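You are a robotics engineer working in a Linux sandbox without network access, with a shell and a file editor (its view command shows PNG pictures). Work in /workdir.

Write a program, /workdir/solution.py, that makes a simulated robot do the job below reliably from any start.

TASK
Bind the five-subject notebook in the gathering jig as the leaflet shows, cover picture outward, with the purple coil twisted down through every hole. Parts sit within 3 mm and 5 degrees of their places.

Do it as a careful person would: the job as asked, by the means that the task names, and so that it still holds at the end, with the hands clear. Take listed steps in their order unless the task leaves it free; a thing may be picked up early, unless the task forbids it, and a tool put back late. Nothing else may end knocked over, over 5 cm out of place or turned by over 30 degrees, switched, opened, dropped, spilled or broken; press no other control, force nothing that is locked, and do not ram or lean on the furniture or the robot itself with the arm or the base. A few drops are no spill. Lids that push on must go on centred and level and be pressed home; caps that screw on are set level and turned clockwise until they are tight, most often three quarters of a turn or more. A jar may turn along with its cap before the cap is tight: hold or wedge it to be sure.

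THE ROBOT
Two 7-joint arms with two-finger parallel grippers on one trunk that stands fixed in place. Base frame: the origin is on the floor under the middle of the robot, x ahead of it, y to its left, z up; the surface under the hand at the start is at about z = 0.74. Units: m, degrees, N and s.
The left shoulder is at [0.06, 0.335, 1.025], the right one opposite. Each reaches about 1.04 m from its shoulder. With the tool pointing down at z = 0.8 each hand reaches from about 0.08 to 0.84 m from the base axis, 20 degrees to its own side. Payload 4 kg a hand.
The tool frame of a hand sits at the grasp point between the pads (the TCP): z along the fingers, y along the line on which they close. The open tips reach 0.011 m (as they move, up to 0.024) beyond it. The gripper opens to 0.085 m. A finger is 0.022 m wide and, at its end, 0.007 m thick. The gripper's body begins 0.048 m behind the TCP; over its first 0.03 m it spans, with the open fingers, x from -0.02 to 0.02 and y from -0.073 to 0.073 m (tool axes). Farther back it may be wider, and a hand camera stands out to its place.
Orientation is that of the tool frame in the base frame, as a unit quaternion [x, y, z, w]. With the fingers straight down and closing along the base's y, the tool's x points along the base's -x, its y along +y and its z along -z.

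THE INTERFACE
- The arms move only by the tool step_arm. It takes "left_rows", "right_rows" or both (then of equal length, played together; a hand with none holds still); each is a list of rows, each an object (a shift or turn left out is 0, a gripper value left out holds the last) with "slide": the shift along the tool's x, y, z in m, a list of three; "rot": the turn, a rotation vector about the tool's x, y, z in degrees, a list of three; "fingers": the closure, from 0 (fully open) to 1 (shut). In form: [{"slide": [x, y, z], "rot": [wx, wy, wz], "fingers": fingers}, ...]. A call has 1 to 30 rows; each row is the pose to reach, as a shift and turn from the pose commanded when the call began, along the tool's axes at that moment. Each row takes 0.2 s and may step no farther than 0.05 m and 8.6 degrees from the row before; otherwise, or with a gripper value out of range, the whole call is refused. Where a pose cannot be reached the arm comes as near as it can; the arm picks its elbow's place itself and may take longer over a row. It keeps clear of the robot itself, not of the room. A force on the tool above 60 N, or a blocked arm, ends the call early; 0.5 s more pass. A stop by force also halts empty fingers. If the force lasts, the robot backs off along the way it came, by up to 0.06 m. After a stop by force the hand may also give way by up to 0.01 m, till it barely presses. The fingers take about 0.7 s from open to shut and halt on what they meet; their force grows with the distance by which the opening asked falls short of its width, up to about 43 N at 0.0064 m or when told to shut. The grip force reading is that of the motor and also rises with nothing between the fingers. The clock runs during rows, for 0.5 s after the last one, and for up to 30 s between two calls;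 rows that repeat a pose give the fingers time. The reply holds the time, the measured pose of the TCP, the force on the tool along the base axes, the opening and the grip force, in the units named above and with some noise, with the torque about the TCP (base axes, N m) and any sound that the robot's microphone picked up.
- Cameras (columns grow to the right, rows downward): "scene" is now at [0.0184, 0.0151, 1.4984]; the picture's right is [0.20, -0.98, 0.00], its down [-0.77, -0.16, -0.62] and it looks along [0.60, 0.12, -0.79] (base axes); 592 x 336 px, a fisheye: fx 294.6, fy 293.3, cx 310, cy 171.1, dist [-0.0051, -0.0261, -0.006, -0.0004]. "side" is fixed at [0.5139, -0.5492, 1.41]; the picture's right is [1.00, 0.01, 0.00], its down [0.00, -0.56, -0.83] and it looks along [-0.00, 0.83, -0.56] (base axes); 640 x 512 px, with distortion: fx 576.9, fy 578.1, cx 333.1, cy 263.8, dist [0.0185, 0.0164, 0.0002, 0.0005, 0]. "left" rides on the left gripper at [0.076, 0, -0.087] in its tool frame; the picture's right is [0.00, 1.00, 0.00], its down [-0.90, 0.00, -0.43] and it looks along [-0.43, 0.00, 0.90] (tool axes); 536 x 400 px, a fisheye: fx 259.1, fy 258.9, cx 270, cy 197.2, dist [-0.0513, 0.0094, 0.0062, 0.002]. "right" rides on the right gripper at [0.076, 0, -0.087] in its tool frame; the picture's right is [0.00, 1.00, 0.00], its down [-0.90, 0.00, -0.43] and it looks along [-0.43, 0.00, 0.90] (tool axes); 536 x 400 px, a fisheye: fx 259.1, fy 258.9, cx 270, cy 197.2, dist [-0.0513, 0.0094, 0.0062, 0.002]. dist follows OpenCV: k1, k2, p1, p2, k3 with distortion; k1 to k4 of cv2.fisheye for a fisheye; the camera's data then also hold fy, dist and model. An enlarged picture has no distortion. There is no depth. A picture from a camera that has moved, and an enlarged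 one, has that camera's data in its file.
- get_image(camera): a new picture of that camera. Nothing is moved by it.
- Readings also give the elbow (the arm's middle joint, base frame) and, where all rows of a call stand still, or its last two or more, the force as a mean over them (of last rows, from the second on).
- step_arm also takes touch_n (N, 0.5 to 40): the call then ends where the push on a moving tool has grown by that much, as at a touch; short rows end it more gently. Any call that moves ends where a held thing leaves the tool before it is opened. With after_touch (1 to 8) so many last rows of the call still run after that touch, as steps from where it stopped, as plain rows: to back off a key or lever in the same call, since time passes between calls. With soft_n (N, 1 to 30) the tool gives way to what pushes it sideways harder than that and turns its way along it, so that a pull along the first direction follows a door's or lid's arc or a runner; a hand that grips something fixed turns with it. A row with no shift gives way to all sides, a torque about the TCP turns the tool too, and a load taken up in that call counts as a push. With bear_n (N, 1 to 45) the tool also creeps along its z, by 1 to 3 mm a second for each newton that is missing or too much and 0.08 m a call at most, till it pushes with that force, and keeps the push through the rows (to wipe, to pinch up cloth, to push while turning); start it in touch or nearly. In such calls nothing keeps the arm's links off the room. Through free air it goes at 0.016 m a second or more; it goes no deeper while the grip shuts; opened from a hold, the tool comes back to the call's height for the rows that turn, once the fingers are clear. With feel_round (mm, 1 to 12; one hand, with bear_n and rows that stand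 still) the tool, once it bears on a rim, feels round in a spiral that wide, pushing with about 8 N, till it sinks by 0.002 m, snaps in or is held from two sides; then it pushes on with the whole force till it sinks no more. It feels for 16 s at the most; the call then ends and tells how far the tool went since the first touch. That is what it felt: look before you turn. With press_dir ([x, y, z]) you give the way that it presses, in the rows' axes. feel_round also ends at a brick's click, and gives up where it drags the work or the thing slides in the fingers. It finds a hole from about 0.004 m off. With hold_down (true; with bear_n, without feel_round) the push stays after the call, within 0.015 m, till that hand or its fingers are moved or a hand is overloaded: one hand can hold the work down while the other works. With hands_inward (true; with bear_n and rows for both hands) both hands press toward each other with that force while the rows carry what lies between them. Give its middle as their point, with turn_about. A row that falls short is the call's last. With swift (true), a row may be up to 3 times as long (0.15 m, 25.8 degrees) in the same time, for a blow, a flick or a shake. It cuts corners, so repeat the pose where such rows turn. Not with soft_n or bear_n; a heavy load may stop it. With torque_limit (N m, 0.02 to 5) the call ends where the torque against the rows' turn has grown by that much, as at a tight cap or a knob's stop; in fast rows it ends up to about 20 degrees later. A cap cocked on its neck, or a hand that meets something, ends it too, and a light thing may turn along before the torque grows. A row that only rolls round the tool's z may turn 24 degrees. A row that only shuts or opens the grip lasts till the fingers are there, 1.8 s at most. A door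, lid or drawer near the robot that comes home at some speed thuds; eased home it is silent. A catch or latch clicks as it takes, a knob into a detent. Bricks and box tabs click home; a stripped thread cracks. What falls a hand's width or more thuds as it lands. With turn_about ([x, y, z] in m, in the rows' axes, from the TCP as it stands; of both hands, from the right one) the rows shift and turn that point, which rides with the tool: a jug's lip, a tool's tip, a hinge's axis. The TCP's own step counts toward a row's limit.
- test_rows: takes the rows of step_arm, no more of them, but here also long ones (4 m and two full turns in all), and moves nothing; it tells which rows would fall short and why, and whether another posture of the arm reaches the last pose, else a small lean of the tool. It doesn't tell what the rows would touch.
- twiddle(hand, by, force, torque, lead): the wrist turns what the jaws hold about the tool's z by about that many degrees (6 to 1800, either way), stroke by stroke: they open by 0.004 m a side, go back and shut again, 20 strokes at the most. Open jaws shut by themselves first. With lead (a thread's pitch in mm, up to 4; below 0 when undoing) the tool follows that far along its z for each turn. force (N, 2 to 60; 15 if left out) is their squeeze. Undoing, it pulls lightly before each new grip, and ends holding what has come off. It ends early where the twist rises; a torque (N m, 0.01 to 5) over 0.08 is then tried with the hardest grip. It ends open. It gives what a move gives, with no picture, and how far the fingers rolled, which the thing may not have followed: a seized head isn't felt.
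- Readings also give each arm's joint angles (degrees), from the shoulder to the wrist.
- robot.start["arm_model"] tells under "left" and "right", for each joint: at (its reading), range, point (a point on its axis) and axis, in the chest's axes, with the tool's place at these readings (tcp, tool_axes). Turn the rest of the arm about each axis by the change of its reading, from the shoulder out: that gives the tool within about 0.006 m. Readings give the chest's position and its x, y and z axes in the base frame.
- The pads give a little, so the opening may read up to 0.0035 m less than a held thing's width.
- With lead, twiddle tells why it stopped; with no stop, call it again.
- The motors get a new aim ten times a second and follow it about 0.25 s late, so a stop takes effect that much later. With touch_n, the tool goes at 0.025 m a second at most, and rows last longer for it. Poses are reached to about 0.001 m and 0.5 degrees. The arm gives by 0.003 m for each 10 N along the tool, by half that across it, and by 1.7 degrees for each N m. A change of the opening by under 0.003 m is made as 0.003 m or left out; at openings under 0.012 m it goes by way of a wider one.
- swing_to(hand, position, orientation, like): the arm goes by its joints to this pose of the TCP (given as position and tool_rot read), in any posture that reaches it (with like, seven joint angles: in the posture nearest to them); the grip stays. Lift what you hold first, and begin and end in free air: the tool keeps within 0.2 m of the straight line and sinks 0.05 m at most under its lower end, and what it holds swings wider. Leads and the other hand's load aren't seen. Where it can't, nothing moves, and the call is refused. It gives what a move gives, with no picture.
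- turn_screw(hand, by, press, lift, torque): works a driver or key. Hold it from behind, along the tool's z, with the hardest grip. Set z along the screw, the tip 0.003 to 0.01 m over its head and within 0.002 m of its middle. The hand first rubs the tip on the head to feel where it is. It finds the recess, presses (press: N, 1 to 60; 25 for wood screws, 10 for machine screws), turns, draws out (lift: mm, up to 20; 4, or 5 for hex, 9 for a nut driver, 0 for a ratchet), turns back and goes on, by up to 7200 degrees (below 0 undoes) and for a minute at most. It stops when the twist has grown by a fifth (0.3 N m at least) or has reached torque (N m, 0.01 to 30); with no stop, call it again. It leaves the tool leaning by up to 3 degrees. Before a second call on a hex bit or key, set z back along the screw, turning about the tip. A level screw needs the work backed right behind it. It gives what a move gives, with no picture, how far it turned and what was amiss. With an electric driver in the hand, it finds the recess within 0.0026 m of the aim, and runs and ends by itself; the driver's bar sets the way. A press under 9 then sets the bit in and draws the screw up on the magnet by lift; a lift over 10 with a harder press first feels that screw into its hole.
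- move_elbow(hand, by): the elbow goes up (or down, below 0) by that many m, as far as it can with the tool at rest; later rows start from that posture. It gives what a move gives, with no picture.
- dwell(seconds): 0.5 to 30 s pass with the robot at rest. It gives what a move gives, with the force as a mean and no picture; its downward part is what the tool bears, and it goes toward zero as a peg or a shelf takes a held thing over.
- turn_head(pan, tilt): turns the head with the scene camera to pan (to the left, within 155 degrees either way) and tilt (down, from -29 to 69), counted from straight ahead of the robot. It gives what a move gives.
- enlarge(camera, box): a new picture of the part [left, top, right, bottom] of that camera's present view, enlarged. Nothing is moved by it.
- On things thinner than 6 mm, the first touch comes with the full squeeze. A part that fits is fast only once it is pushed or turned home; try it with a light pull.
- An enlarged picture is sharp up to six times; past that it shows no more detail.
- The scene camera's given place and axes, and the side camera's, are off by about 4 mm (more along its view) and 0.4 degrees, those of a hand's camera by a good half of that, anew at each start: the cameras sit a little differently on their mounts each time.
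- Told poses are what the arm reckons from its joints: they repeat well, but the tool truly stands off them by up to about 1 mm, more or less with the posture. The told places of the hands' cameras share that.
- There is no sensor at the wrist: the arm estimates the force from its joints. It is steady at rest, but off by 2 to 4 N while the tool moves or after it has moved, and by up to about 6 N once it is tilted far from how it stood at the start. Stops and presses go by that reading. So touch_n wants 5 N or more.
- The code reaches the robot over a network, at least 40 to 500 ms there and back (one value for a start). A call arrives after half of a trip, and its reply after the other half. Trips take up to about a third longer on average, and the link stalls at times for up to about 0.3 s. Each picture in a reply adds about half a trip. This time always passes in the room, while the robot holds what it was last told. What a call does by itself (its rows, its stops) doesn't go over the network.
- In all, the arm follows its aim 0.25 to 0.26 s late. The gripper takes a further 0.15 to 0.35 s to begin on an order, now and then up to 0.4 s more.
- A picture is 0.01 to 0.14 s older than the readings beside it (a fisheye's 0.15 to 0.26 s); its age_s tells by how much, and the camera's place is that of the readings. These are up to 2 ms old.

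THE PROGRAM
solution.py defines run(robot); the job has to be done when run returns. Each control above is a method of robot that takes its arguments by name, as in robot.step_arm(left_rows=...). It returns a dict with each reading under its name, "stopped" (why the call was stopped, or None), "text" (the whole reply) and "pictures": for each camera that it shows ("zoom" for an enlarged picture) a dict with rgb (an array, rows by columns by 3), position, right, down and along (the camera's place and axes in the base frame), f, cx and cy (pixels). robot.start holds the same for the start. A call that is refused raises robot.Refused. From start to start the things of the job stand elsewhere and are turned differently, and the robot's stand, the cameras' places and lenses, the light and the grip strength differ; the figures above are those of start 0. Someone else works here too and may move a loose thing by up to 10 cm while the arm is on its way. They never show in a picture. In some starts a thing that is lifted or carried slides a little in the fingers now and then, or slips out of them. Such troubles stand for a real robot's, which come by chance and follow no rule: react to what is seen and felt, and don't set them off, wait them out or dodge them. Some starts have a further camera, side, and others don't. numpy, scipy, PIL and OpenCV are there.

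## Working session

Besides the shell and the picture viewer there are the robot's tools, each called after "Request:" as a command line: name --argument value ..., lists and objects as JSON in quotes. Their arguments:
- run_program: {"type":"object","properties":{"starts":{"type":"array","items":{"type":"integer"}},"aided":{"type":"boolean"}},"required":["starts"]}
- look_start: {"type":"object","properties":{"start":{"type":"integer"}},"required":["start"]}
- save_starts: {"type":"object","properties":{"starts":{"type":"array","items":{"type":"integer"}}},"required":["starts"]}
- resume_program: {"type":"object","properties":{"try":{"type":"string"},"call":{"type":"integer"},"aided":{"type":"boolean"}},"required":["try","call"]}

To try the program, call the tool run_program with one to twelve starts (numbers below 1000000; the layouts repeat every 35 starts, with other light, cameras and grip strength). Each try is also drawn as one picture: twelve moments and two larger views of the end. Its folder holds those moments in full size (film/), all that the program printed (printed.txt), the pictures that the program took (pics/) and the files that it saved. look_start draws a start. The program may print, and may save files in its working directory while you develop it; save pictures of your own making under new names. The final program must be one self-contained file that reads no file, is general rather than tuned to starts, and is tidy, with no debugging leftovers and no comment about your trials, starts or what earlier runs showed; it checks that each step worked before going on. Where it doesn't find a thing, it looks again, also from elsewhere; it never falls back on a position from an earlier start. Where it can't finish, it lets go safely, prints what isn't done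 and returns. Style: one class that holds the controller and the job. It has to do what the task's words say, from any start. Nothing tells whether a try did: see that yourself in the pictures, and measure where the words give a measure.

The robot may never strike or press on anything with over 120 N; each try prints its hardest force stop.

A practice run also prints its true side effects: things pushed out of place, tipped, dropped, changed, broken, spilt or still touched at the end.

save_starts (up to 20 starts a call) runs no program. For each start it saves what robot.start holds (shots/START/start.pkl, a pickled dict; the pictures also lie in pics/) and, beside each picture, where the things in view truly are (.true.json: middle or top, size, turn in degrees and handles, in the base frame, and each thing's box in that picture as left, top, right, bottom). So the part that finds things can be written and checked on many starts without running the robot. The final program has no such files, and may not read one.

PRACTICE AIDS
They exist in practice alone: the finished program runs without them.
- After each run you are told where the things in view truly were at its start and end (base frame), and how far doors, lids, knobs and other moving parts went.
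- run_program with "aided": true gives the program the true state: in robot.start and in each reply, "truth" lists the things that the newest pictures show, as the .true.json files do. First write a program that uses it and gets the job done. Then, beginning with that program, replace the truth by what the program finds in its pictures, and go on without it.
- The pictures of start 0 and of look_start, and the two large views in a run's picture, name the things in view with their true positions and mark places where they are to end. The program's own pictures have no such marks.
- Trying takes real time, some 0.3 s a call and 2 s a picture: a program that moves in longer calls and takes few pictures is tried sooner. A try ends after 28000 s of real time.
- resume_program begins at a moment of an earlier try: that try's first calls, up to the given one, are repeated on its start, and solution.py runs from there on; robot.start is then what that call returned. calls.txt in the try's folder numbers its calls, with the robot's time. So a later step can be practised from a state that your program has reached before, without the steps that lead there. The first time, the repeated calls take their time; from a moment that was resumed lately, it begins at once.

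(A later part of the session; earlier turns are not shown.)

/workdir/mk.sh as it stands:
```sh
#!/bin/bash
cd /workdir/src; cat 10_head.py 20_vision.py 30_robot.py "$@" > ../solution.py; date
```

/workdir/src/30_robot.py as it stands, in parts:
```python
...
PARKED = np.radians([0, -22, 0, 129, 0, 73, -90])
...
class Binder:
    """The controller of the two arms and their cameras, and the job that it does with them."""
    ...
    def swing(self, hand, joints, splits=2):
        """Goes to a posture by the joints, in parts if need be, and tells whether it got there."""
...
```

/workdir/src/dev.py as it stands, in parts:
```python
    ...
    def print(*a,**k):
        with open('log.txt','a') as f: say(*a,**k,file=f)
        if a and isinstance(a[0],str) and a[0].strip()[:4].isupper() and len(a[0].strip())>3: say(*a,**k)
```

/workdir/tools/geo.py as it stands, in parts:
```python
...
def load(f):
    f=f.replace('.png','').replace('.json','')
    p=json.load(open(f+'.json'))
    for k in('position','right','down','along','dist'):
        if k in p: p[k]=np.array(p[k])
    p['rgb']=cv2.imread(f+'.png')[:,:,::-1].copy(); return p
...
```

```bash
cd /workdir/src; cat 60_thread.py dev.py y3.py; cat ../tools/lib.py; ls ../tools
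```

```text
    # ------------------------------------------------------------ twisting the coil in

    def gauge(self, wide=False):
        """Measures with the right camera how the coil stands on the spine and how far its tip has
        come. Returns by how much the tip lags and how far the cover has been dragged along."""
        if self.steadying:
            shot = self.look("right")
        else:
            tip = track(self.phase)[2, 3]
            shot = self.zoom("right", moved(self.seen, box(-0.015, 0.015, -0.04, 0.015,
                                                           min(0.09, tip - 0.01), max(0.15, tip + 0.08))))
        shot["give"] = SHOT_GIVE / 10
        screens = [self.stack_body(), self.jig_body()]
        cover = body(SHEETS["cover"], self.seen @ COVER_PLACE, (1, 2, 1, 0.5, 0.5, 0.5))
        fit([shot], [cover], (4, 3, 2, 1.2, 0.8, 0.6), screens)
        screens.append(cover)
        expected = self.seen @ self.lean @ track(self.phase)
        coil = body(COIL, expected, (2, 2, 2, 1.5, 1.5, 0.05))
        fit([shot], [coil], (3, 3, 2, 1.2, 0.8, 0.6), screens)
        if wide or coil["support"] < 0.4:
            guesses = [body(COIL, expected @ shift(*offset), (3, 3, 3, 2, 2, 0.05)) for offset in
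                       itertools.product((-0.005, 0, 0.005), (-0.005, 0, 0.005), (-0.003, 0, 0.003))]
            coil = best_fit([shot], guesses + [coil], screens)[0]
        self.log.append(dict(gauge=dict(shot,tones=0),seen=self.seen,expected=expected,pose=coil['pose'],phase=self.phase,azimuth=self.azimuth,steadying=self.steadying)) #dev
        if wide: self.note([shot],[coil,cover],screens) #dev
        if coil["support"] < 0.2:
            raise Setback("the coil is not seen on the spine")
        self.lean = inv(self.seen) @ coil["pose"] @ inv(track(self.phase))
        turns = np.arange(-1.5, 2, 0.01)
        strength = wire_strength([shot], coil["pose"], turns, screens)
        score = np.cumsum(np.nan_to_num(0.1 - strength))
        likely = turns[score > score.max() - 0.8]
        lag = 360 * likely[np.abs(likely).argmin()]
        self.phase += lag
        corner = (0, HOLE_Y, max(0.07, track(self.phase)[2, 3]))
        drag = moved(inv(self.seen @ COVER_PLACE) @ cover["pose"], corner) - corner
        M=shift(z=(max(0,track(self.phase)[2,3])+TOP_HOLE)/2); print(' %5d az %d coil'%(self.phase,self.azimuth),mm(inv(M)@self.lean@M)[:5].round(1),'%.2f'%coil['support'],'cover',(drag*1000).round(1),'%.2f'%cover['support'],'lag %d (%d)'%(lag,360*turns[score.argmax()]),'F',self.reading['left_contact_force'],'w',self.opening('left'),'t',self.reading['time_s']) #dev
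        return lag, (drag[1] - drag[0]) / np.sqrt(2)

    def sweep(self, by, aim):
        """The left hand sets the coil off its track by aim, turns it clockwise by that much and
        has it gauged."""
        grasp = inv(self.spine @ self.lean @ track(self.phase)) @ self.aim["left"]
        part = round(self.azimuth / 20), round(by / 20), self.steadying
        drift = self.drifts.get(part, np.zeros(6))
        error = untwist(inv(aim) @ self.lean)
        shares = np.r_[0, np.linspace(0, 1, int(abs(by) / 7) + 2), 1]
        ran = self.follow("left", [
            self.spine @ aim @ twist(error * (i == 0) / 2 - drift * share)
            @ track(self.phase - by * share) @ grasp for i, share in enumerate(shares)])
        if not ran: print('STOPPED sweep',self.reading['stopped']) #dev
        self.phase, self.azimuth, self.lean = self.phase - by, self.azimuth - by, aim
        lag, drag = self.gauge()
        if by > 30 and abs(lag) < 10:
            drift = drift + 0.4 * untwist(inv(aim) @ self.lean)
            middle = np.linalg.norm(moved(twist(drift), (0, 0, 0.12)) - (0, 0, 0.12))
            self.drifts[part] = drift / max(1, middle / 0.003, np.linalg.norm(drift[3:]) / 0.025)
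        return lag, drag

    def regrip(self, backward):
        """Takes the coil anew at the start of a stroke, or at its end to turn backward."""
        top = track(self.phase)[2, 3] + COIL_LENGTH
        if self.steadying and top < 0.245:
            self.stop_cover()
        if self.steadying:
            self.grip("right", COIL_GRIP)
        if top > 0.172:
            self.stroke = (-130, -250)
            grasps = [coil_grasp(max(top - 0.028, 0.177), 0, tilt) for tilt in (15, 30, 40)]
        else:
            self.stroke = (-240, -300)
            grasps = [shift(0.006) @ coil_grasp(top - 0.016, 0, 0)]
        start, end = self.stroke[::-1] if backward else self.stroke
        for grasp in grasps:
            back, forth = [[self.spine @ turn(z=azimuth) @ grasp for azimuth in
                            np.linspace(a, b, int(abs(a - b) / 8) + 2)]
                           for a, b in ((self.azimuth, start), (start, end))]
            postures = self.play("left", self.joints("left"), back + forth)
            if (postures and min(joints[3] for joints in postures) > 0.4
                    and self.room("left", postures, 0.045, ("stack",)) > 0.005):
                break
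        else:
            raise Setback("the left hand has no room to turn the coil")
        print('regrip',round(top,4),np.degrees(np.arccos(-grasp[2,2])).round(),self.reading['left_joint angles']) #dev
        self.grip("left", 0.042 if self.steadying else 0.055)
        self.move("left", *back)
        self.grip("left", COIL_GRIP)
        if self.opening("left") < COIL_GRIP + 0.0005:
            raise Setback("the left hand has lost the coil")
        if self.steadying:
            self.grip("right", 0.036)
        self.azimuth, self.lean = start, np.eye(4)
        self.gauge()

    def stop_way(self):
        """The right tool's poses from the coil to where a fingertip stands just before the cover."""
        front = self.seen @ shift(-0.035) @ inv(self.seen)
        stop = (self.seen @ shift(-STACK / 2 - 0.001, -0.045, 0.115) @ turn(z=-135) @ turn(y=258)
                @ turn(z=180) @ shift(0, 0.007, -TIP))
        off = self.hold_pose() @ shift(z=-0.045)
        return [off, front @ off, front @ stop, stop]

    def stop_cover(self):
        """The right hand leaves the coil to the holes and keeps the tip from pushing the cover off."""
        off, front, before, stop = self.stop_way()
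        self.move("right", off, front, step=0.015)
        self.move("right", before, opening=0)
        self.move("right", stop, step=0.008)
        self.steadying = False
        self.anchor(self.look("right"), joined((JIG, inv(POCKET @ SPINE))))

    def twist_in(self):
        """Turns the coil in, stroke by stroke. Where its tip misses a hole, it is turned back and
        tried again a little to one side."""
        misses, reached, back = 0, self.phase, False
        while self.phase > FINISH + 4:
            left = self.stroke[0] - self.azimuth if back else self.azimuth - self.stroke[1]
            if left < 30:
                self.regrip(back)
                left = 60
            by = -min(60, left) if back else min(60, left, self.phase - FINISH)
            aside = 0.0007 * np.array([(0, 0), (1, 0), (0, -1), (-1, 0), (0, 1)])[misses % 5]
            lift = 0.0003 + 0.0008 * np.clip(-1 - self.phase / 100, 0, 1)
            lag, drag = self.sweep(by, shift(0, 0.0003 + aside[0], lift + aside[1]))
            back = by > 0 and (lag > 25 or drag > 0.0045)
            if back: print('BACK',self.phase,lag,drag); self.truth() #dev
            if self.phase < reached - 360:
                misses, reached = 0, self.phase
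            misses += back
            if misses > 10:
                raise Setback("the coil's tip does not go through hole %d" % (1 - self.phase // 360))
            if self.phase < getattr(self,'until',-1e9): return #dev


import pickle
np.set_printoptions(precision=4, suppress=True, linewidth=170)
def show(b, h, tag=''):
    l=b.reading; print(tag,h[0],l['time_s'],l[h+'_position'],'F',l[h+'_contact_force'],'T',l[h+'_ft_torque'],'w',l[h+'_gripper_width'],'j7',l[h+'_joint angles'][6],l['stopped'] or '')
def mm(M): v=untwist(M); return np.round(np.r_[v[:3]*1000,np.degrees(v[3:])],2)
def overlay(shots, things, name=None, screens=(), scale=1.3):
    ims=[]
    for s in shots:
        im=cv2.resize(np.ascontiguousarray(s['rgb'][:,:,::-1]),None,fx=scale,fy=scale,interpolation=cv2.INTER_CUBIC); im=(255*(im/255.)**.75).astype(np.uint8)
        for t,c in zip(things,[(0,0,255),(0,255,0),(0,255,255),(255,0,255),(255,255,0)]*3):
            for u,v in (in_view(s,s['eye'],t,list(things)+list(screens))[1]+.5)*scale-.5: cv2.circle(im,(int(u+.5),int(v+.5)),1,c,-1)
        ims.append(im)
    H=max(i.shape[0] for i in ims); M=np.concatenate([np.pad(i,((0,H-i.shape[0]),(0,0),(0,0))) for i in ims],1)
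    if name: cv2.imwrite(name,M)
    return M
def dump(name,obj):
    def strip(o):
        if isinstance(o,dict): return {k:strip(v) for k,v in o.items() if k!='tones'}
        if isinstance(o,(list,tuple)): return [strip(v) for v in o]
        return o
    pickle.dump(strip(obj),open(name,'wb'))
def undump(name):
    def fill(o):
        if isinstance(o,dict):
            o={k:fill(v) for k,v in o.items()}
            if 'rgb' in o: o['tones']=tones(o['rgb'])
        elif isinstance(o,list): o=[fill(v) for v in o]
        return o
    return fill(pickle.load(open(name,'rb')))
def resumed(robot,start):
    st=pickle.load(open(f'/workdir/shots/{start}/start.pkl','rb')); s=dict(robot.start); s['arm_model']=st['arm_model']; s['pictures']=st['pictures']
    class R:
        Refused=robot.Refused
        def __getattr__(_,k): return getattr(robot,k)
    r=R(); r.start=s; return Binder(r)
def truth(r): print('   T',[(u['name'][:5],u['centre'],u['yaw'],u['tilt']) for u in r['truth'] if u['size'][1] in(.148,.171)])
def tr(r): print('   T',' '.join('(%d %d %d|%d %d)'%(u['centre'][0]*1000+.5-550,u['centre'][1]*1000+.5-189,u['centre'][2]*1000+.5-843,u['yaw']+90,u['tilt']) for u in r['truth'] if u['size'][1] in(.148,.171)))
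def sheet_of(ims,name,cols=4):
    ims=[cv2.resize(i,(500,500)) for i in ims]; ims+=[0*ims[0]]*(-len(ims)%cols)
    cv2.imwrite(name,np.concatenate([np.concatenate(ims[k:k+cols],1) for k in range(0,len(ims),cols)],0)[:,:,::-1])
def load_shot(b,f):
    import json; d=json.load(open(f[:-4]+'.json')); d['rgb']=np.ascontiguousarray(cv2.imread(f)[:,:,::-1]); cam=f.split('_')[-1][:-4]
    return b.shot(cam if cam!='zoom' else d.get('camera',b.zcam),d)

Binder.log=[]; Binder.count=0
def _note(self,shots,things,screens=()):
    self.count+=1; cv2.imwrite('n%03d.jpg'%self.count,overlay(shots,things,screens=screens,scale=1)); print('   [n%03d t%.0f]'%(self.count,self.reading['time_s']))
def _truth(self):
    T=self.robot.get_image(camera='scene').get('truth')
    if not T: return
    J=shift(round((self.jig[0,3]-.008)/.05)*.05+.008,round((self.jig[1,3]+.008)/.05)*.05-.008,.74)@POCKET; out=[]
    for u in T:
        if u['size'][1] in(.148,.171):
            p=moved(inv(J),u['centre'])*1000-(0,0,74)
            if abs(p[1])<100 or u['tilt'] not in (80,92): out.append('%s(%.1f %.1f %.1f|%d %d)'%(u['name'][0],*p,u['yaw']+90,u['tilt']))
    print('   T',' '.join(out))
Binder.note=_note; Binder.truth=_truth
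STATE='aim lens mount jig jigs racks waiting colours gathered coil'.split()
def save_state(b,name='state.pkl'): dump(name,{k:v for k,v in b.__dict__.items() if k not in('robot','reading')})
def load_state(robot,f):
    b=Binder.__new__(Binder); b.__dict__.update(undump(f)); b.robot=robot; b.reading=robot.start; return b
import builtins
say=builtins.print
if not globals().get('OFFLINE') and not __import__('os').path.exists('/workdir/src/10_head.py') or __import__('os').getcwd()!='/workdir':
    def print(*a,**k):
        with open('log.txt','a') as f: say(*a,**k,file=f)
        if a and isinstance(a[0],str) and a[0].strip()[:4].isupper() and len(a[0].strip())>3: say(*a,**k)


def run(robot):
    b=Binder(robot); b.until=-700
    try:
        b.survey(); b.log=[]; print('surveyed',b.reading['time_s'])
        b.gather(); b.square_stack(); save_state(b,'squared.pkl'); b.start_coil(); b.truth(); b.twist_in(); b.truth()
    except Setback as e:
        print('SETBACK',e)
    finally: save_state(b); say([l for l in open('log.txt') if l.startswith('   T')][-1].strip())
import sys,pickle,glob,time,os
exec(''.join(open('/workdir/src/'+f).read() for f in sorted(os.listdir('/workdir/src')) if f[0].isdigit())+open('/workdir/src/dev.py').read())
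class Fake:
    class Refused(Exception): pass
def fake(n):
    r=Fake(); r.start=pickle.load(open(f'/workdir/shots/{n}/start.pkl','rb')); return Binder(r)
exp1.py
fit.py
g1.py
g2.py
g3.py
g4.py
geo.py
h1.py
h2.py
h3.py
h4.py
h5.py
jigfit.npy
jigs.npy
kin.py
lib.py
ml6.npy
mont.py
run1.py
t1.py
t10.py
t2.py
t3.py
t4.py
t5.py
t6.py
t7.py
t8.py
t9.py
xlib.py
```

```bash
cd /workdir/runs; ls 031_start39 | head -80; cat 031_start39/log.txt | cut -c1-220 | tail -90
```

```text
calls.txt
film
film.png
log.txt
n001.jpg
n002.jpg
n003.jpg
n004.jpg
n005.jpg
n006.jpg
n007.jpg
n008.jpg
n009.jpg
n010.jpg
n011.jpg
n012.jpg
n013.jpg
n014.jpg
n015.jpg
n016.jpg
n017.jpg
n018.jpg
n019.jpg
n020.jpg
n021.jpg
n022.jpg
n023.jpg
n024.jpg
n025.jpg
n026.jpg
n027.jpg
n028.jpg
n029.jpg
n030.jpg
n031.jpg
n032.jpg
n033.jpg
n034.jpg
n035.jpg
n036.jpg
n037.jpg
n038.jpg
n039.jpg
n040.jpg
n041.jpg
n042.jpg
pics
printed.txt
solution.py
squared.pkl
state.pkl
plan yellow left 10 1 15 [  35.   48.   -3.   41.   -6.   85. -124.]
 find yellow left rack [-0.66 -0.37 -0.04] 0.78 sheet [ 0.05 -0.7  -0.01 -0.01  0.23 -0.24] 0.79 True
   [n022 t272]
 find yellow left rack [-0.03 -0.36 -0.04] 0.79 sheet [-0.05 -0.41 -0.02 -0.02  0.25 -0.16] 0.81 True
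   [n023 t274]
shut l 278.1 [0.5776, -0.0986, 0.9146] F [1.7, -1.6, 1.2] T [0.36, 0.58, -0.01] w 0.0024 j7 -121.5 
 held [-0.36  0.01 -0.23 -0.11 -0.1   0.42] 0.87
   [n024 t284]
in 0.0 l 289.1 [0.6259, 0.1451, 0.9463] F [2.5, -0.4, -0.6] T [0.1, 0.36, 0.08] w 0.0024 j7 -102.1 
 stack [-0.22  2.27 -0.17  0.2  -0.08 -0.01] 0.86 [-0.1  -0.   -0.03]
   [n025 t293]
   T b(-1.1 2.1 -0.5|0 80) p(-3.0 1.1 -0.8|0 80) p(-6.2 1.1 -0.4|0 80) p(-8.1 2.1 -0.7|0 80) p(-10.3 2.1 -0.1|0 80)
 find white None rack [0.44 0.72 0.06] 0.82 sheet [ 0.02  0.03  0.   -0.04 -0.2  -0.21] 0.82 True
   [n026 t293]
plan white right -30 1 30 [ -1.  39. -14.  69. -22.  58.  90.]
 find white right rack [-2.29 -0.86  0.01] 0.68 sheet [-0.03 -0.37  0.04 -0.03  0.32 -0.51] 0.68 True
   [n027 t309]
 find white right rack [0.63 0.1  0.05] 0.72 sheet [-0.02  0.12  0.08 -0.02  0.13 -0.2 ] 0.78 True
   [n028 t311]
shut r 314.7 [0.6908, -0.1201, 0.9128] F [-0.2, -1.4, 2.0] T [0.02, -0.1, 0.09] w 0.0024 j7 84.0 
 held [-0.4  -0.01 -0.28 -0.26 -0.12  0.37] 0.88
   [n029 t321]
in 0.0 r 325.6 [0.615, 0.1299, 0.9487] F [-0.5, 0.0, 2.9] T [-0.15, -0.11, 0.0] w 0.0024 j7 62.6 
 stack [-1.    5.52  0.4  -0.1   1.73  0.61] 0.89 [-0.07 -0.01 -0.03]
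   [n030 t330]
   T b(-1.1 2.1 -0.5|0 80) p(-3.0 1.1 -0.8|0 80) p(-6.2 1.1 -0.4|0 80) p(-8.1 2.1 -0.7|0 80) p(-10.3 2.1 -0.1|0 80) p(-13.2 6.1 -0.6|0 80)
 find cover None rack [ 2.57 -0.57  0.06] 0.54 sheet [-0.02 -0.53 -0.01  0.22 -0.47  0.23] 0.80 True
   [n031 t330]
plan cover left 0 1 15 [ -0.  41.   0.  54.  -0.  84. -72.]
 find cover left rack [-2.23  0.2  -0.2 ] 0.60 sheet [ 0.14 -1.24  0.02  0.12 -0.05  0.09] 0.76 True
   [n032 t344]
 find cover left rack [-0.05  0.51  0.06] 0.66 sheet [-0.02 -2.13  0.04  0.12  0.06  0.02] 0.75 True
   [n033 t346]
shut l 350.1 [0.6642, 0.33, 0.9155] F [1.1, 0.3, 0.9] T [0.11, 0.23, 0.06] w 0.0016 j7 -72.1 
 held [ 0.88  0.04  1.11 -0.32 -0.02  0.52] 0.90
   [n034 t356]
in 0.0 l 360.7 [0.6215, 0.14, 0.9464] F [1.7, -1.4, 0.1] T [0.26, 0.32, 0.12] w 0.0016 j7 -106.0 
 stack [-0.32  2.23 -0.15 -0.39  2.73 -0.45] 0.84 [ 0.14 -0.27 -0.29]
   [n035 t365]
   T b(-1.1 2.1 -0.5|0 80) p(-3.0 1.1 -0.8|0 80) p(-6.2 1.1 -0.4|0 80) p(-8.1 2.1 -0.7|0 80) p(-10.3 2.1 -0.1|0 80) p(-13.2 6.1 -0.6|0 80) f(-15.2 2.1 -0.9|0 80)
tamp 25 1
   T b(-2.1 1.1 -0.7|-1 80) p(-4.2 0.1 -0.0|-1 80) p(-6.2 0.1 -0.4|-1 80) p(-8.1 0.1 -0.7|-1 80) p(-11.3 0.1 -0.2|-1 80) p(-14.2 5.1 -0.8|0 80) f(-16.4 2.1 -0.1|0 80)
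tamp at 0.29 0.2
   T b(-2.1 0.1 -0.7|-1 80) p(-4.0 0.1 -1.0|-1 80) p(-6.2 0.1 -0.4|-1 80) p(-8.1 0.1 -0.7|-1 80) p(-11.3 0.1 -0.2|-1 80) p(-14.2 5.1 -0.8|0 80) f(-16.4 2.1 -0.1|0 80)
tamp at 0.29 0.39
   T b(-1.1 0.1 -0.5|-1 80) p(-4.0 0.1 -1.0|-1 80) p(-6.2 0.1 -0.4|-1 80) p(-8.1 0.1 -0.7|-1 80) p(-11.3 0.1 -0.2|-1 80) p(-13.2 0.1 -0.6|-1 80) f(-15.4 0.1 0.0|0 80)
edge [0.8] [0.82] 0.017
   [n036 t414]
right [-22.5, 64.2, -78.8, 119.6, -10.5, -33.7, -116.7]
anchor [ 0.91  0.08 -0.85  0.08  0.34 -0.01] 0.98
   [n037 t436]
 coil None [ 2.08 -2.94  0.04  0.37 -2.59  8.37] [0.9  0.85 0.83 0.75 0.36 0.3  0.19 0.18]
   [n038 t436]
take coil 30 -130 [ 31.  10.  18. 122.  40.  34. -86.]
 coil left [ 3.21 -0.85 -0.11  0.3  -2.42  5.19] [0.45 0.39 0.37 0.3  0.26 0.22 0.17 0.12]
   [n039 t441]
coil l 447.0 [0.5216, 0.3743, 0.8984] F [1.1, -1.8, 1.0] T [0.22, 0.35, 0.3] w 0.0295 j7 -88.9 
   [n040 t454]
     0 az -130 coil [ 1.5 -0.5 11.8  0.1 -0.8] 0.98 cover [0.3 1.3 0.1] 0.99 lag 0 (-68) F [0.6, -1.9, 0.3] w 0.0295 t 453.6
     0 az -130 coil [-0.1 -0.1 12.1 -0.1  0.1] 0.98 cover [0.4 1.2 0.2] 0.99 lag 0 (-57) F [0.9, -1.9, 0.2] w 0.0295 t 455.6
anchor [-0.82  0.29  0.07 -0.07  0.17 -0.28] 0.96
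   [n041 t457]
   [n042 t458]
     0 az -130 coil [ 0.2 -0.8 11.8 -0.   0.1] 0.94 cover [0.7 0.4 0.1] 0.96 lag 0 (-93) F [1.0, -2.1, 0.2] w 0.0295 t 458.5
     0 az -130 coil [-1.   0.2  5.1 -0.1  0.1] 0.96 cover [ 0.5  0.5 -0.1] 0.94 lag 0 (-136) F [1.2, -2.3, 0.7] w 0.0295 t 460.4
     0 az -130 coil [-0.2  0.3 -0.2 -0.1  0. ] 0.95 cover [ 0.5  0.4 -0.1] 0.96 lag 0 (-125) F [0.8, -2.6, 0.3] w 0.0295 t 462.0
   T b(-1.1 0.1 -0.5|-1 80) p(-4.0 0.1 -1.0|-1 80) p(-6.2 0.1 -0.4|-1 80) p(-8.1 0.1 -0.7|-1 80) p(-11.3 0.1 -0.2|-1 80) p(-13.2 0.1 -0.6|-1 80) f(-15.4 0.1 0.0|0 80) s(-7.0 58.1 153.8|-5 79)
   -59 az -190 coil [ 1.6  0.5  0.6  0.5 -0.6] 0.98 cover [ 0.6  0.4 -0.1] 0.96 lag 0 (-75) F [1.2, -0.6, 0.0] w 0.0295 t 465.4
  -119 az -250 coil [ 1.   0.7 -0.4  0.1 -0.1] 0.97 cover [ 0.6  0.7 -0.2] 0.96 lag 0 (-7) F [2.9, -1.0, 1.9] w 0.0295 t 468.5
regrip 0.3094 15.0 [-14.6, 44.3, -33.4, 51.7, -4.6, 83.5, 58.1]
  -119 az -130 coil [ 1.7  0.3 -0.2  0.  -0.2] 0.98 cover [ 0.9  0.5 -0.1] 0.96 lag 0 (-7) F [1.0, -0.7, 0.4] w 0.0295 t 482.0
  -183 az -190 coil [ 0.4  1.6  0.3  0.2 -0.1] 0.96 cover [ 0.6  1.2 -0.1] 0.97 lag -3 (-17) F [0.8, -1.6, 1.5] w 0.0295 t 485.2
  -243 az -250 coil [ 0.   1.3  1.1  0.7 -0. ] 0.93 cover [ 0.6  1.4 -0.1] 0.98 lag 0 (-7) F [1.8, -0.6, 0.5] w 0.0295 t 488.4
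regrip 0.3061 15.0 [-2.2, 49.3, -26.5, 34.7, 5.1, 100.3, 53.7]
  -243 az -130 coil [ 1.4  0.3  0.7  0.3 -0.5] 0.96 cover [ 0.6  1.5 -0.1] 0.98 lag 0 (-7) F [1.7, -2.2, 1.3] w 0.0295 t 501.2
  -303 az -190 coil [ 0.8  0.8  0.8  0.2 -0.2] 0.95 cover [ 0.7  1.5 -0.1] 0.98 lag 0 (-179) F [1.8, -0.7, 1.4] w 0.0295 t 504.4
  -363 az -250 coil [ 0.4  0.2  1.7  0.3 -0.2] 0.91 cover [-0.3  1.8 -0.1] 0.91 lag 0 (-133) F [0.9, 0.4, 1.1] w 0.0295 t 507.6
regrip 0.3029 15.0 [-2.2, 49.0, -26.2, 36.0, 4.8, 99.2, 53.7]
  -363 az -130 coil [ 1.  -0.1  1.  -0.  -0.3] 0.93 cover [-0.   1.9 -0.1] 0.98 lag 0 (-136) F [0.7, -1.2, 1.0] w 0.0295 t 520.9
  -423 az -190 coil [0.5 0.7 1.2 0.4 0.1] 0.96 cover [ 0.3  1.8 -0.1] 0.98 lag 0 (-71) F [2.2, -0.4, 1.5] w 0.0295 t 524.0
  -483 az -250 coil [0.1 1.  1.4 0.1 0.1] 0.91 cover [ 0.5  1.9 -0.1] 0.97 lag 0 (-28) F [2.6, -1.5, 1.0] w 0.0295 t 527.2
regrip 0.2997 15.0 [-3.0, 49.0, -26.6, 36.9, 4.3, 98.5, 54.0]
  -483 az -130 coil [ 1.4  0.2  1.2  0.  -0.2] 0.93 cover [ 0.6  1.8 -0.1] 0.98 lag 0 (-14) F [1.1, -1.3, 0.7] w 0.0295 t 540.3
  -547 az -190 coil [ 0.1 -0.   0.9 -0.   0.1] 0.93 cover [ 0.6  1.9 -0.1] 0.99 lag -3 (-14) F [1.4, -1.7, 0.3] w 0.0295 t 543.5
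  -607 az -250 coil [ 0.6  0.2  1.  -0.   0. ] 0.95 cover [ 0.7  1.9 -0.1] 0.98 lag 0 (-7) F [2.0, -0.8, 1.4] w 0.0293 t 546.7
regrip 0.2963 15.0 [-3.3, 48.7, -26.6, 38.3, 4.3, 97.4, 53.9]
  -607 az -130 coil [ 1.1 -0.1  1.  -0.1 -0.2] 0.94 cover [ 0.6  1.8 -0. ] 0.97 lag 0 (-3) F [1.1, -1.8, 1.5] w 0.0295 t 559.7
  -667 az -190 coil [-0.8  0.5  0.8 -0.  -0.1] 0.92 cover [ 0.6  1.8 -0. ] 0.97 lag 0 (-169) F [1.1, -1.5, 0.0] w 0.0295 t 562.9
  -727 az -250 coil [-0.1 -0.3  1.5  0.3  0.1] 0.92 cover [ 0.5  1.5 -0.1] 0.98 lag 0 (-122) F [2.3, -0.8, 1.0] w 0.0295 t 566.0
   T b(-1.2 3.1 0.5|0 80) p(-3.2 2.1 0.2|0 80) p(-5.2 1.1 -0.2|0 80) p(-8.1 0.1 -0.7|0 80) p(-10.3 0.1 -0.1|0 80) p(-13.2 0.1 -0.6|0 80) f(-15.2 1.1 -0.9|0 80) s(-6.8 57.1 135.6|-5 79)
```

```bash
cd /workdir/runs; cat 031_start40/log.txt; cat 031_start40/calls.txt | cut -c1-600; ls 031_start40 031_start40/film; echo; tail -30 031_start46/log.txt | cut -c1-220
```

```text
SETBACK the left arm was stopped on its way
1 4.9 s swing_to
031_start40:
calls.txt
film
film.png
log.txt
pics
printed.txt
solution.py
state.pkl

031_start40/film:
00_0s.png
01_0s.png
02_0s.png
03_0s.png
04_0s.png
05_0s.png
06_5s.png
07_5s.png
08_5s.png
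09_5s.png
10_5s.png
11_5s.png

 held [-1.06  0.03 -0.65  0.05  0.22  0.27] 0.90
   [n018 t203]
in 0.0 l 208.5 [0.6623, 0.1987, 0.9307] F [0.4, -0.9, -0.1] T [0.24, 0.04, -0.14] w 0.0023 j7 87.3 
 stack [-0.17  2.39  0.14  0.93  0.32  1.38] 0.66 [-0.04 -0.   -0.  ]
   [n019 t212]
   T b(-3.0 2.1 -0.8|0 76) p(-5.2 2.1 -0.2|0 76) p(-8.1 1.1 -0.7|0 76)
 find pink None rack [-0.75 -1.42  0.13] 0.64 sheet [ 0.05  0.31  0.    0.14 -0.27 -0.04] 0.84 True
   [n020 t212]
plan pink left 0 1 15 [ -7.  38.   0.  59.  -0.  82. -62.]
 find pink left rack [-0.07  1.85 -0.17] 0.73 sheet [ 0.25  0.1   0.03  0.08 -0.11  0.02] 0.85 True
   [n021 t223]
 find pink left rack [ 0.04  0.   -0.03] 0.73 sheet [ 0.18 -0.07  0.04  0.06 -0.08  0.03] 0.85 True
   [n022 t224]
shut l 228.3 [0.644, 0.397, 0.915] F [1.3, -1.4, -1.5] T [0.08, 0.34, 0.1] w 0.0023 j7 -63.9 
 held [-1.02 -0.03 -0.31 -0.21 -0.22  0.21] 0.84
   [n023 t234]
in 0.0 l 239.4 [0.6599, 0.1927, 0.9328] F [-0.8, -0.8, -2.3] T [0.1, -0.15, -0.05] w 0.0023 j7 -101.3 
 stack [ 0.09  4.05 -0.14  0.75  0.43  0.98] 0.70 [0.23 0.03 0.02]
   [n024 t244]
   T b(-3.0 2.1 -0.8|0 77) p(-5.2 2.1 -0.2|0 77) p(-7.2 1.1 -0.5|0 77) p(-10.1 3.1 -1.1|0 77)
 find yellow None rack [ 5.82 -1.   -0.06] 0.38 sheet [-0.05  0.41 -0.01 -0.    0.09 -0.35] 0.49 True
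   [n025 t244]
search right 0.79 [641.44  -9.74 740.     0.     0.    27.  ]
 find yellow None rack [ 5.33 -2.68  0.05] 0.39 sheet [-0.05  0.39 -0.01 -0.    0.14 -0.33] 0.47 True
   [n026 t244]
search right 0.72 [641.06 -11.74 740.     0.     0.    27.  ]
 find yellow None rack [ 5.38 -2.63  0.05] 0.39 sheet [-0.05  0.38 -0.01 -0.01  0.14 -0.33] 0.47 True
   [n027 t244]
search right 0.72 [641.09 -11.82 740.     0.     0.    27.  ]
SETBACK the yellow sheet is not in its rack
```

View /workdir/runs/031_start46/n025.jpg

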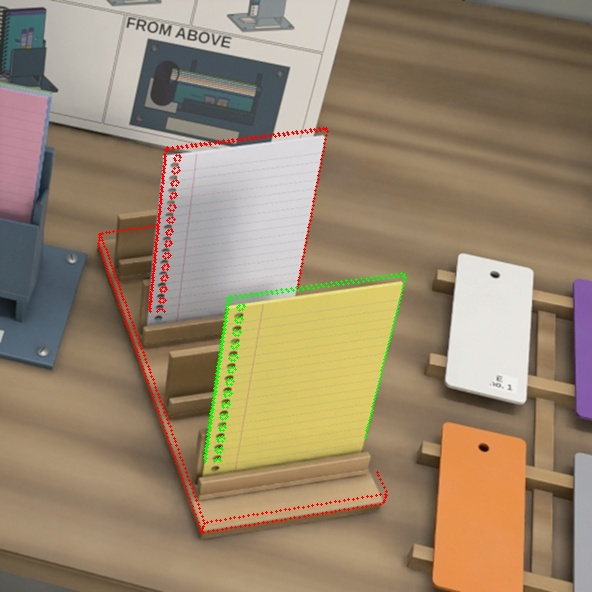

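View /workdir/runs/031_start40/film.png

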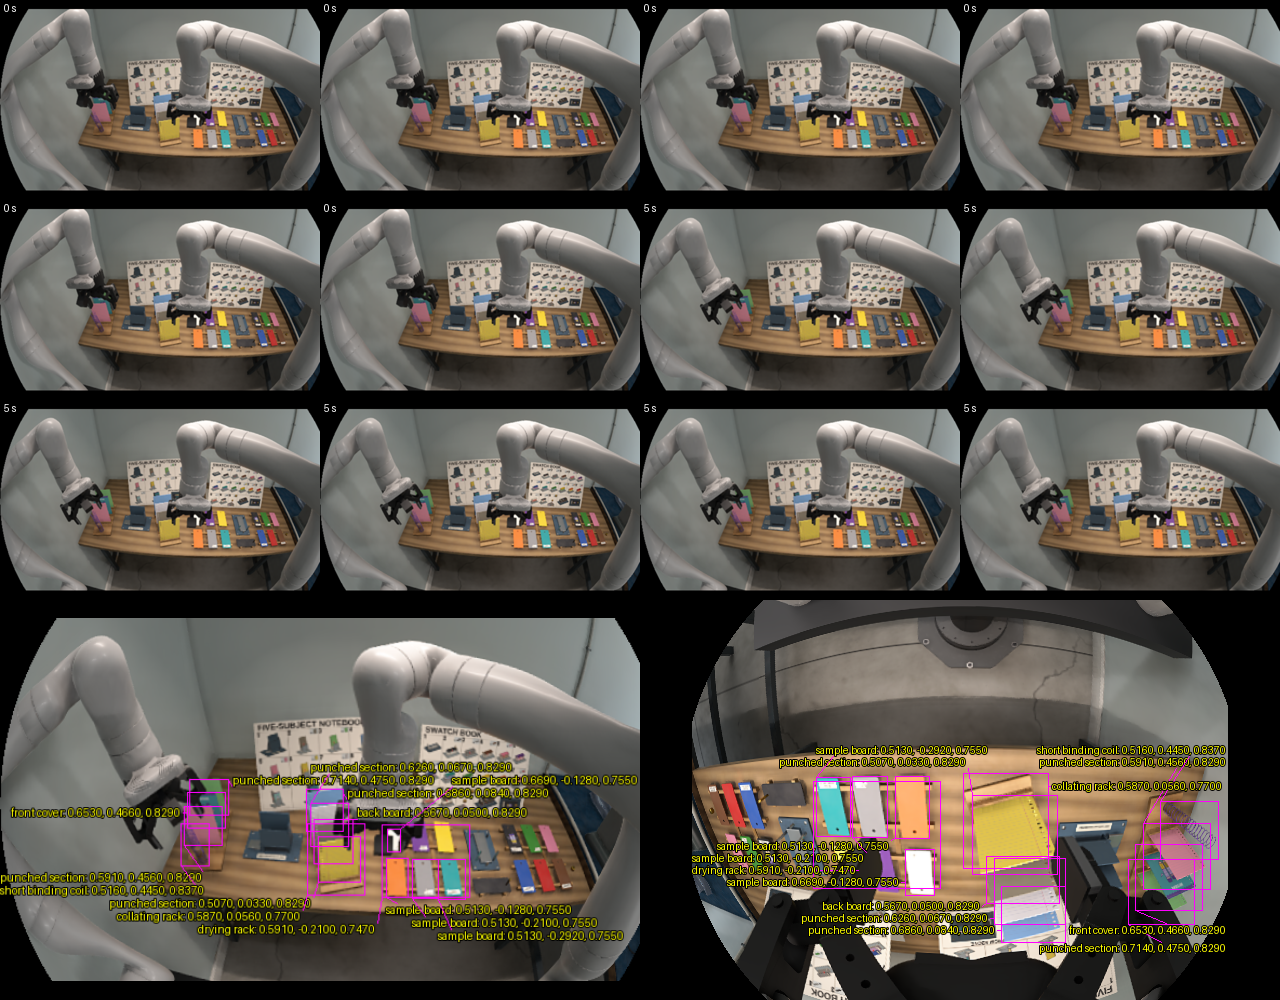

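```bash
cd /workdir; cat > src/z1.py <<'E'


def run(robot):
    b=Binder(robot)
    print('START',b.reading['left_joint angles'],b.reading['left_position'],b.reading['right_joint angles'],b.reading['right_position'])
    b.swing('left',PARKED); print('TEXT',b.reading['text'][:700])
E
./mk.sh dev.py z1.py; python3 - <<'E'
import pickle,numpy as np
for n in range(20):
    s=pickle.load(open(f'/workdir/shots/{n}/start.pkl','rb')); print(n,s['left_position'],s['left_joint angles'],s['right_position'],s['right_joint angles'])
E
cat runs/031_start40/printed.txt; tail -30 runs/031_start43/log.txt | cut -c1-250
```

```text
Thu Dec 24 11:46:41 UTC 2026
0 [0.4128, 0.203, 1.0979] [-4.4, 10.4, -29.3, 86.8, 5.1, 84.1, 154.9] [0.4502, -0.092, 1.0468] [16.2, 22.5, -22.7, 80.0, 8.6, 79.2, 141.1]
1 [0.3769, 0.2633, 1.1367] [0.0, 1.6, -12.0, 88.3, 0.4, 90.1, 168.0] [0.455, -0.0663, 1.117] [23.5, 23.5, -17.0, 64.8, 6.6, 92.5, 141.1]
2 [0.4229, 0.1802, 1.1014] [-2.6, 13.4, -32.3, 83.2, 7.1, 85.4, 150.4] [0.4285, -0.1666, 1.1073] [-8.5, 17.1, -44.9, 80.1, 11.9, 87.6, 144.4]
3 [0.4844, 0.2466, 1.0574] [-18.5, 22.5, -43.9, 82.8, 15.6, 80.8, 154.4] [0.4448, -0.1185, 1.076] [6.9, 20.6, -32.2, 79.0, 10.9, 83.4, 141.3]
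4 [0.4988, 0.2157, 1.0565] [-13.0, 25.6, -43.5, 78.8, 17.5, 82.3, 150.1] [0.4417, -0.1256, 1.049] [2.4, 21.5, -37.4, 84.0, 13.1, 79.0, 139.7]
5 [0.4497, 0.4368, 1.0968] [24.2, 16.1, 54.0, 84.1, -12.9, 86.4, -150.5] [0.3682, -0.0771, 1.1311] [38.7, 11.6, -0.6, 77.7, 0.1, 90.7, 140.7]
6 [0.4818, 0.2496, 1.0426] [-11.1, 20.0, -30.8, 85.7, 10.3, 77.2, 159.5] [0.4485, -0.0998, 1.0639] [12.7, 21.9, -26.9, 78.4, 9.8, 82.0, 140.7]
7 [0.4431, 0.3142, 1.0985] [-33.2, 14.2, -45.8, 85.0, 10.0, 85.0, 167.4] [0.4531, -0.0796, 1.0532] [19.8, 23.1, -19.2, 77.5, 7.5, 80.5, 141.1]
8 [0.4867, 0.3382, 1.0473] [24.4, 18.1, 35.5, 87.4, -10.6, 77.9, -167.9] [0.4293, -0.1649, 1.1287] [-7.7, 17.1, -44.9, 76.1, 11.9, 91.5, 144.4]
9 [0.4597, 0.2899, 1.0601] [-24.1, 17.0, -39.9, 88.0, 11.0, 79.0, 163.3] [0.4536, -0.0754, 1.0384] [20.4, 23.9, -19.1, 78.9, 7.8, 78.4, 140.5]
10 [0.4787, 0.2571, 1.0821] [-6.6, 17.1, -22.8, 80.9, 6.6, 83.2, 164.0] [0.4469, -0.1082, 1.0776] [11.6, 20.8, -27.1, 77.5, 9.3, 83.9, 141.9]
11 [0.4331, 0.3274, 1.1457] [55.8, 14.4, 74.1, 81.1, -13.9, 94.7, -163.3] [0.4529, -0.0803, 1.1008] [20.0, 22.5, -19.7, 69.7, 7.4, 89.1, 141.5]
12 [0.4147, 0.1988, 1.0753] [-4.5, 11.4, -30.4, 90.0, 5.9, 80.1, 153.6] [0.4329, -0.1555, 1.0539] [-6.2, 19.5, -43.5, 87.1, 13.5, 78.8, 141.7]
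13 [0.4986, 0.3606, 1.0999] [32.2, 22.3, 56.2, 77.2, -18.4, 89.8, -158.0] [0.3755, -0.0221, 1.1326] [43.1, 17.6, -1.7, 69.4, 0.5, 92.9, 135.4]
14 [0.4519, 0.3026, 1.0866] [-32.9, 16.8, -49.3, 85.3, 12.5, 83.7, 163.1] [0.4489, -0.1028, 1.0679] [14.0, 21.3, -24.3, 78.2, 8.7, 82.4, 142.0]
15 [0.4443, 0.3137, 1.1173] [-47.0, 23.3, -74.5, 81.3, 22.4, 91.8, 154.6] [0.4379, -0.1409, 1.0527] [0.9, 19.6, -36.1, 85.5, 11.6, 78.7, 142.3]
16 [0.4107, 0.3564, 1.0988] [109.6, -27.9, 82.5, 92.8, 27.7, 91.0, 152.5] [0.375, -0.0326, 1.1364] [43.3, 16.5, 0.1, 70.4, 0.0, 93.2, 136.8]
17 [0.3789, 0.2605, 1.1276] [-0.2, 2.1, -12.8, 89.5, 0.5, 88.5, 167.4] [0.4667, -0.5762, 1.0168] [-14.6, 25.0, 25.8, 81.8, -10.9, 75.7, -139.0]
18 [0.4136, 0.2007, 1.1452] [-21.3, 14.8, -55.5, 77.7, 12.2, 93.7, 147.5] [0.3695, -0.0699, 1.1382] [40.0, 12.3, 0.2, 75.6, 0.0, 92.0, 140.1]
19 [0.4715, 0.2705, 1.0823] [-8.3, 15.8, -22.3, 82.6, 6.0, 82.8, 166.0] [0.4411, -0.1302, 1.0892] [5.6, 18.9, -31.7, 78.7, 9.9, 85.0, 143.1]
SETBACK the left arm was stopped on its way
Traceback (most recent call last):
  File "solution.py", line 1457, in run
    finally: save_state(b); say([l for l in open('log.txt') if l.startswith('   T')][-1].strip())
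                                ~~~~~~~~~~~~~~~~~~~~~~~~~~~~~~~~~~~~~~~~~~~~~~~~~~~~^^^^
IndexError: list index out of range
in 0.0 l 272.3 [0.6092, 0.1397, 0.9324] F [-0.5, 0.9, 0.9] T [-0.18, -0.1, 0.02] w 0.0023 j7 -108.8 
 stack [-0.4   2.78  0.82  0.64 -0.5   1.11] 0.76 [-0.09  0.01 -0.01]
   [n020 t278]
   T b(-2.1 3.1 -0.7|0 78) p(-4.2 3.1 -0.0|0 78) p(-7.2 2.1 -0.5|0 78) p(-9.1 2.1 -0.9|0 78)
 find yellow None rack [-0.16  2.54 -0.07] 0.78 sheet [ 0.03  0.05 -0.   -0.04 -0.27 -0.2 ] 0.95 True
   [n021 t278]
plan yellow left 0 1 15 [  41.   36.    0.   63.    0.   81. -134.]
 find yellow left rack [-0.82 -0.36  0.  ] 0.72 sheet [ 0.08  0.53 -0.03 -0.02 -0.03 -0.22] 0.88 True
   [n022 t283]
 find yellow left rack [-0.25 -0.16  0.  ] 0.71 sheet [ 0.11  0.17 -0.02 -0.02 -0.06 -0.24] 0.84 True
   [n023 t286]
shut l 290.9 [0.4944, -0.0389, 0.9148] F [0.3, 1.3, 2.7] T [-0.18, -0.03, 0.21] w 0.0023 j7 -129.7 
LOST yellow
lost l 295.2 [0.5383, 0.0656, 1.1055] F [0.7, 0.4, 0.0] T [-0.16, 0.04, 0.04] w 0.0 j7 -119.9 stopped in row 17 (left hand): the held thing left the tool; the commanded pose is now the measured one
time_s: 295.2
left_position: [0.5383, 0.0656, 1.1055]
left_tool_rot: [0.7, 0.713, 0.031, 0.029]
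left_contact_force: [0.7, 0.4, 0.0]
left_ft_torque: [-0.16, 0.04, 0.04]
left_gripper_width: 0.0
left_gripper_force: 16.3
left_joint angles: [32.2, 29.9, 3.9, 55.7, 0.6, 90.3, -119.9]
left_elbow: [0.241, 0
   T b(-2.1 3.1 -0.7|0 78) p(-4.2 3.1 -0.0|0 78) p(-7.2 2.1 -0.5|0 78) p(-9.1 2.1 -0.9|0 78) p(-72.0 -114.9 -58.7|6 38) p(-3.6 -170.9 -15.1|3 78)
   [n024 t295]
 find yellow None rack [0.58 0.29 0.27] 0.30 sheet [-0.03 -1.38 -0.01  0.   -0.1  -0.02] 0.11 False
   [n025 t300]
search right 0.32 [601.3   27.16 740.     0.     0.     3.  ]
search right 0.35 [707.3  161.16 740.     0.     0.    12.  ]
SETBACK the right rack was not found
```

Request:
run_program --starts '[40]' --aided true

```text
start 40: the program ran to its end; ended at 4 s after 1 calls; force stops 0; side effects: none; picture: runs/032_start40/film.png
truly, at the start (base frame, m): back board middle [0.567, 0.05, 0.829], turned -74.0 degrees; punched section middle [0.714, 0.475, 0.829], turned -82.0 degrees; punched section middle [0.686, 0.084, 0.829], turned -74.0 degrees; punched section middle [0.591, 0.456, 0.829], turned -82.0 degrees; punched section middle [0.507, 0.033, 0.829], turned -74.0 degrees; punched section middle [0.626, 0.067, 0.829], turned -74.0 degrees; front cover middle [0.653, 0.466, 0.829], turned -82.0 degrees; short binding coil middle [0.516, 0.445, 0.837], turned -82.0 degrees; sample board middle [0.513, -0.128, 0.755], turned -90.0 degrees; sample board middle [0.513, -0.21, 0.755], turned -90.0 degrees; collating rack middle [0.587, 0.056, 0.77], turned -74.0 degrees; drying rack middle [0.591, -0.21, 0.747], turned -90.0 degrees; sample board middle [0.513, -0.292, 0.755], turned -91.0 degrees; sample board middle [0.669, -0.128, 0.755], turned -91.0 degrees
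truly, at the end (base frame, m): back board middle [0.567, 0.05, 0.829], turned -74.0 degrees; punched section middle [0.714, 0.475, 0.829], turned -82.0 degrees; punched section middle [0.686, 0.084, 0.829], turned -74.0 degrees; punched section middle [0.591, 0.456, 0.829], turned -82.0 degrees; punched section middle [0.507, 0.033, 0.829], turned -74.0 degrees; punched section middle [0.626, 0.067, 0.829], turned -74.0 degrees; front cover middle [0.653, 0.466, 0.829], turned -82.0 degrees; short binding coil middle [0.516, 0.445, 0.837], turned -82.0 degrees; sample board middle [0.513, -0.128, 0.755], turned -90.0 degrees; sample board middle [0.513, -0.21, 0.755], turned -90.0 degrees; collating rack middle [0.587, 0.056, 0.77], turned -74.0 degrees; drying rack middle [0.591, -0.21, 0.747], turned -90.0 degrees; sample board middle [0.513, -0.292, 0.755], turned -91.0 degrees; sample board middle [0.669, -0.128, 0.755], turned -91.0 degrees
START [123.4, -33.8, 67.4, 91.0, 31.6, 101.4, 127.0] [0.3743, 0.2672, 1.134] [38.1, 16.8, -6.6, 81.5, 1.9, 81.9, 135.2] [0.375, -0.0361, 1.0743]
TEXT time_s: 4.2
left_position: [0.3325, 0.302, 1.1354]
left_tool_rot: [-0.445, 0.895, -0.032, 0.015]
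left_contact_force: [1.1, 0.0, -1.0]
left_ft_torque: [0.01, 0.02, -0.07]
left_gripper_width: 0.0851
left_gripper_force: 0.0
left_joint angles: [98.4, -30.8, 53.7, 98.9, 25.1, 95.5, 82.6]
left_elbow: [0.099, 0.5371, 1.3889]
right_position: [0.375, -0.0361, 1.0743]
right_tool_rot: [0.001, 1.0, 0.0, 0.0]
right_contact_force: [-0.1, -0.4, -0.7]
right_ft_torque: [0.08, 0.03, -0.01]
right_gripper_width: 0.0851
right_gripper_force: 0.1
right_joint angles: [38.1, 16.8, -6.6, 81.5, 2.0, 81.9, 135.2]
right_elbow: [0.1579, -0.2599, 1.428]
the left upper arm leant on something, up to 43 N
chest position: [0.
```

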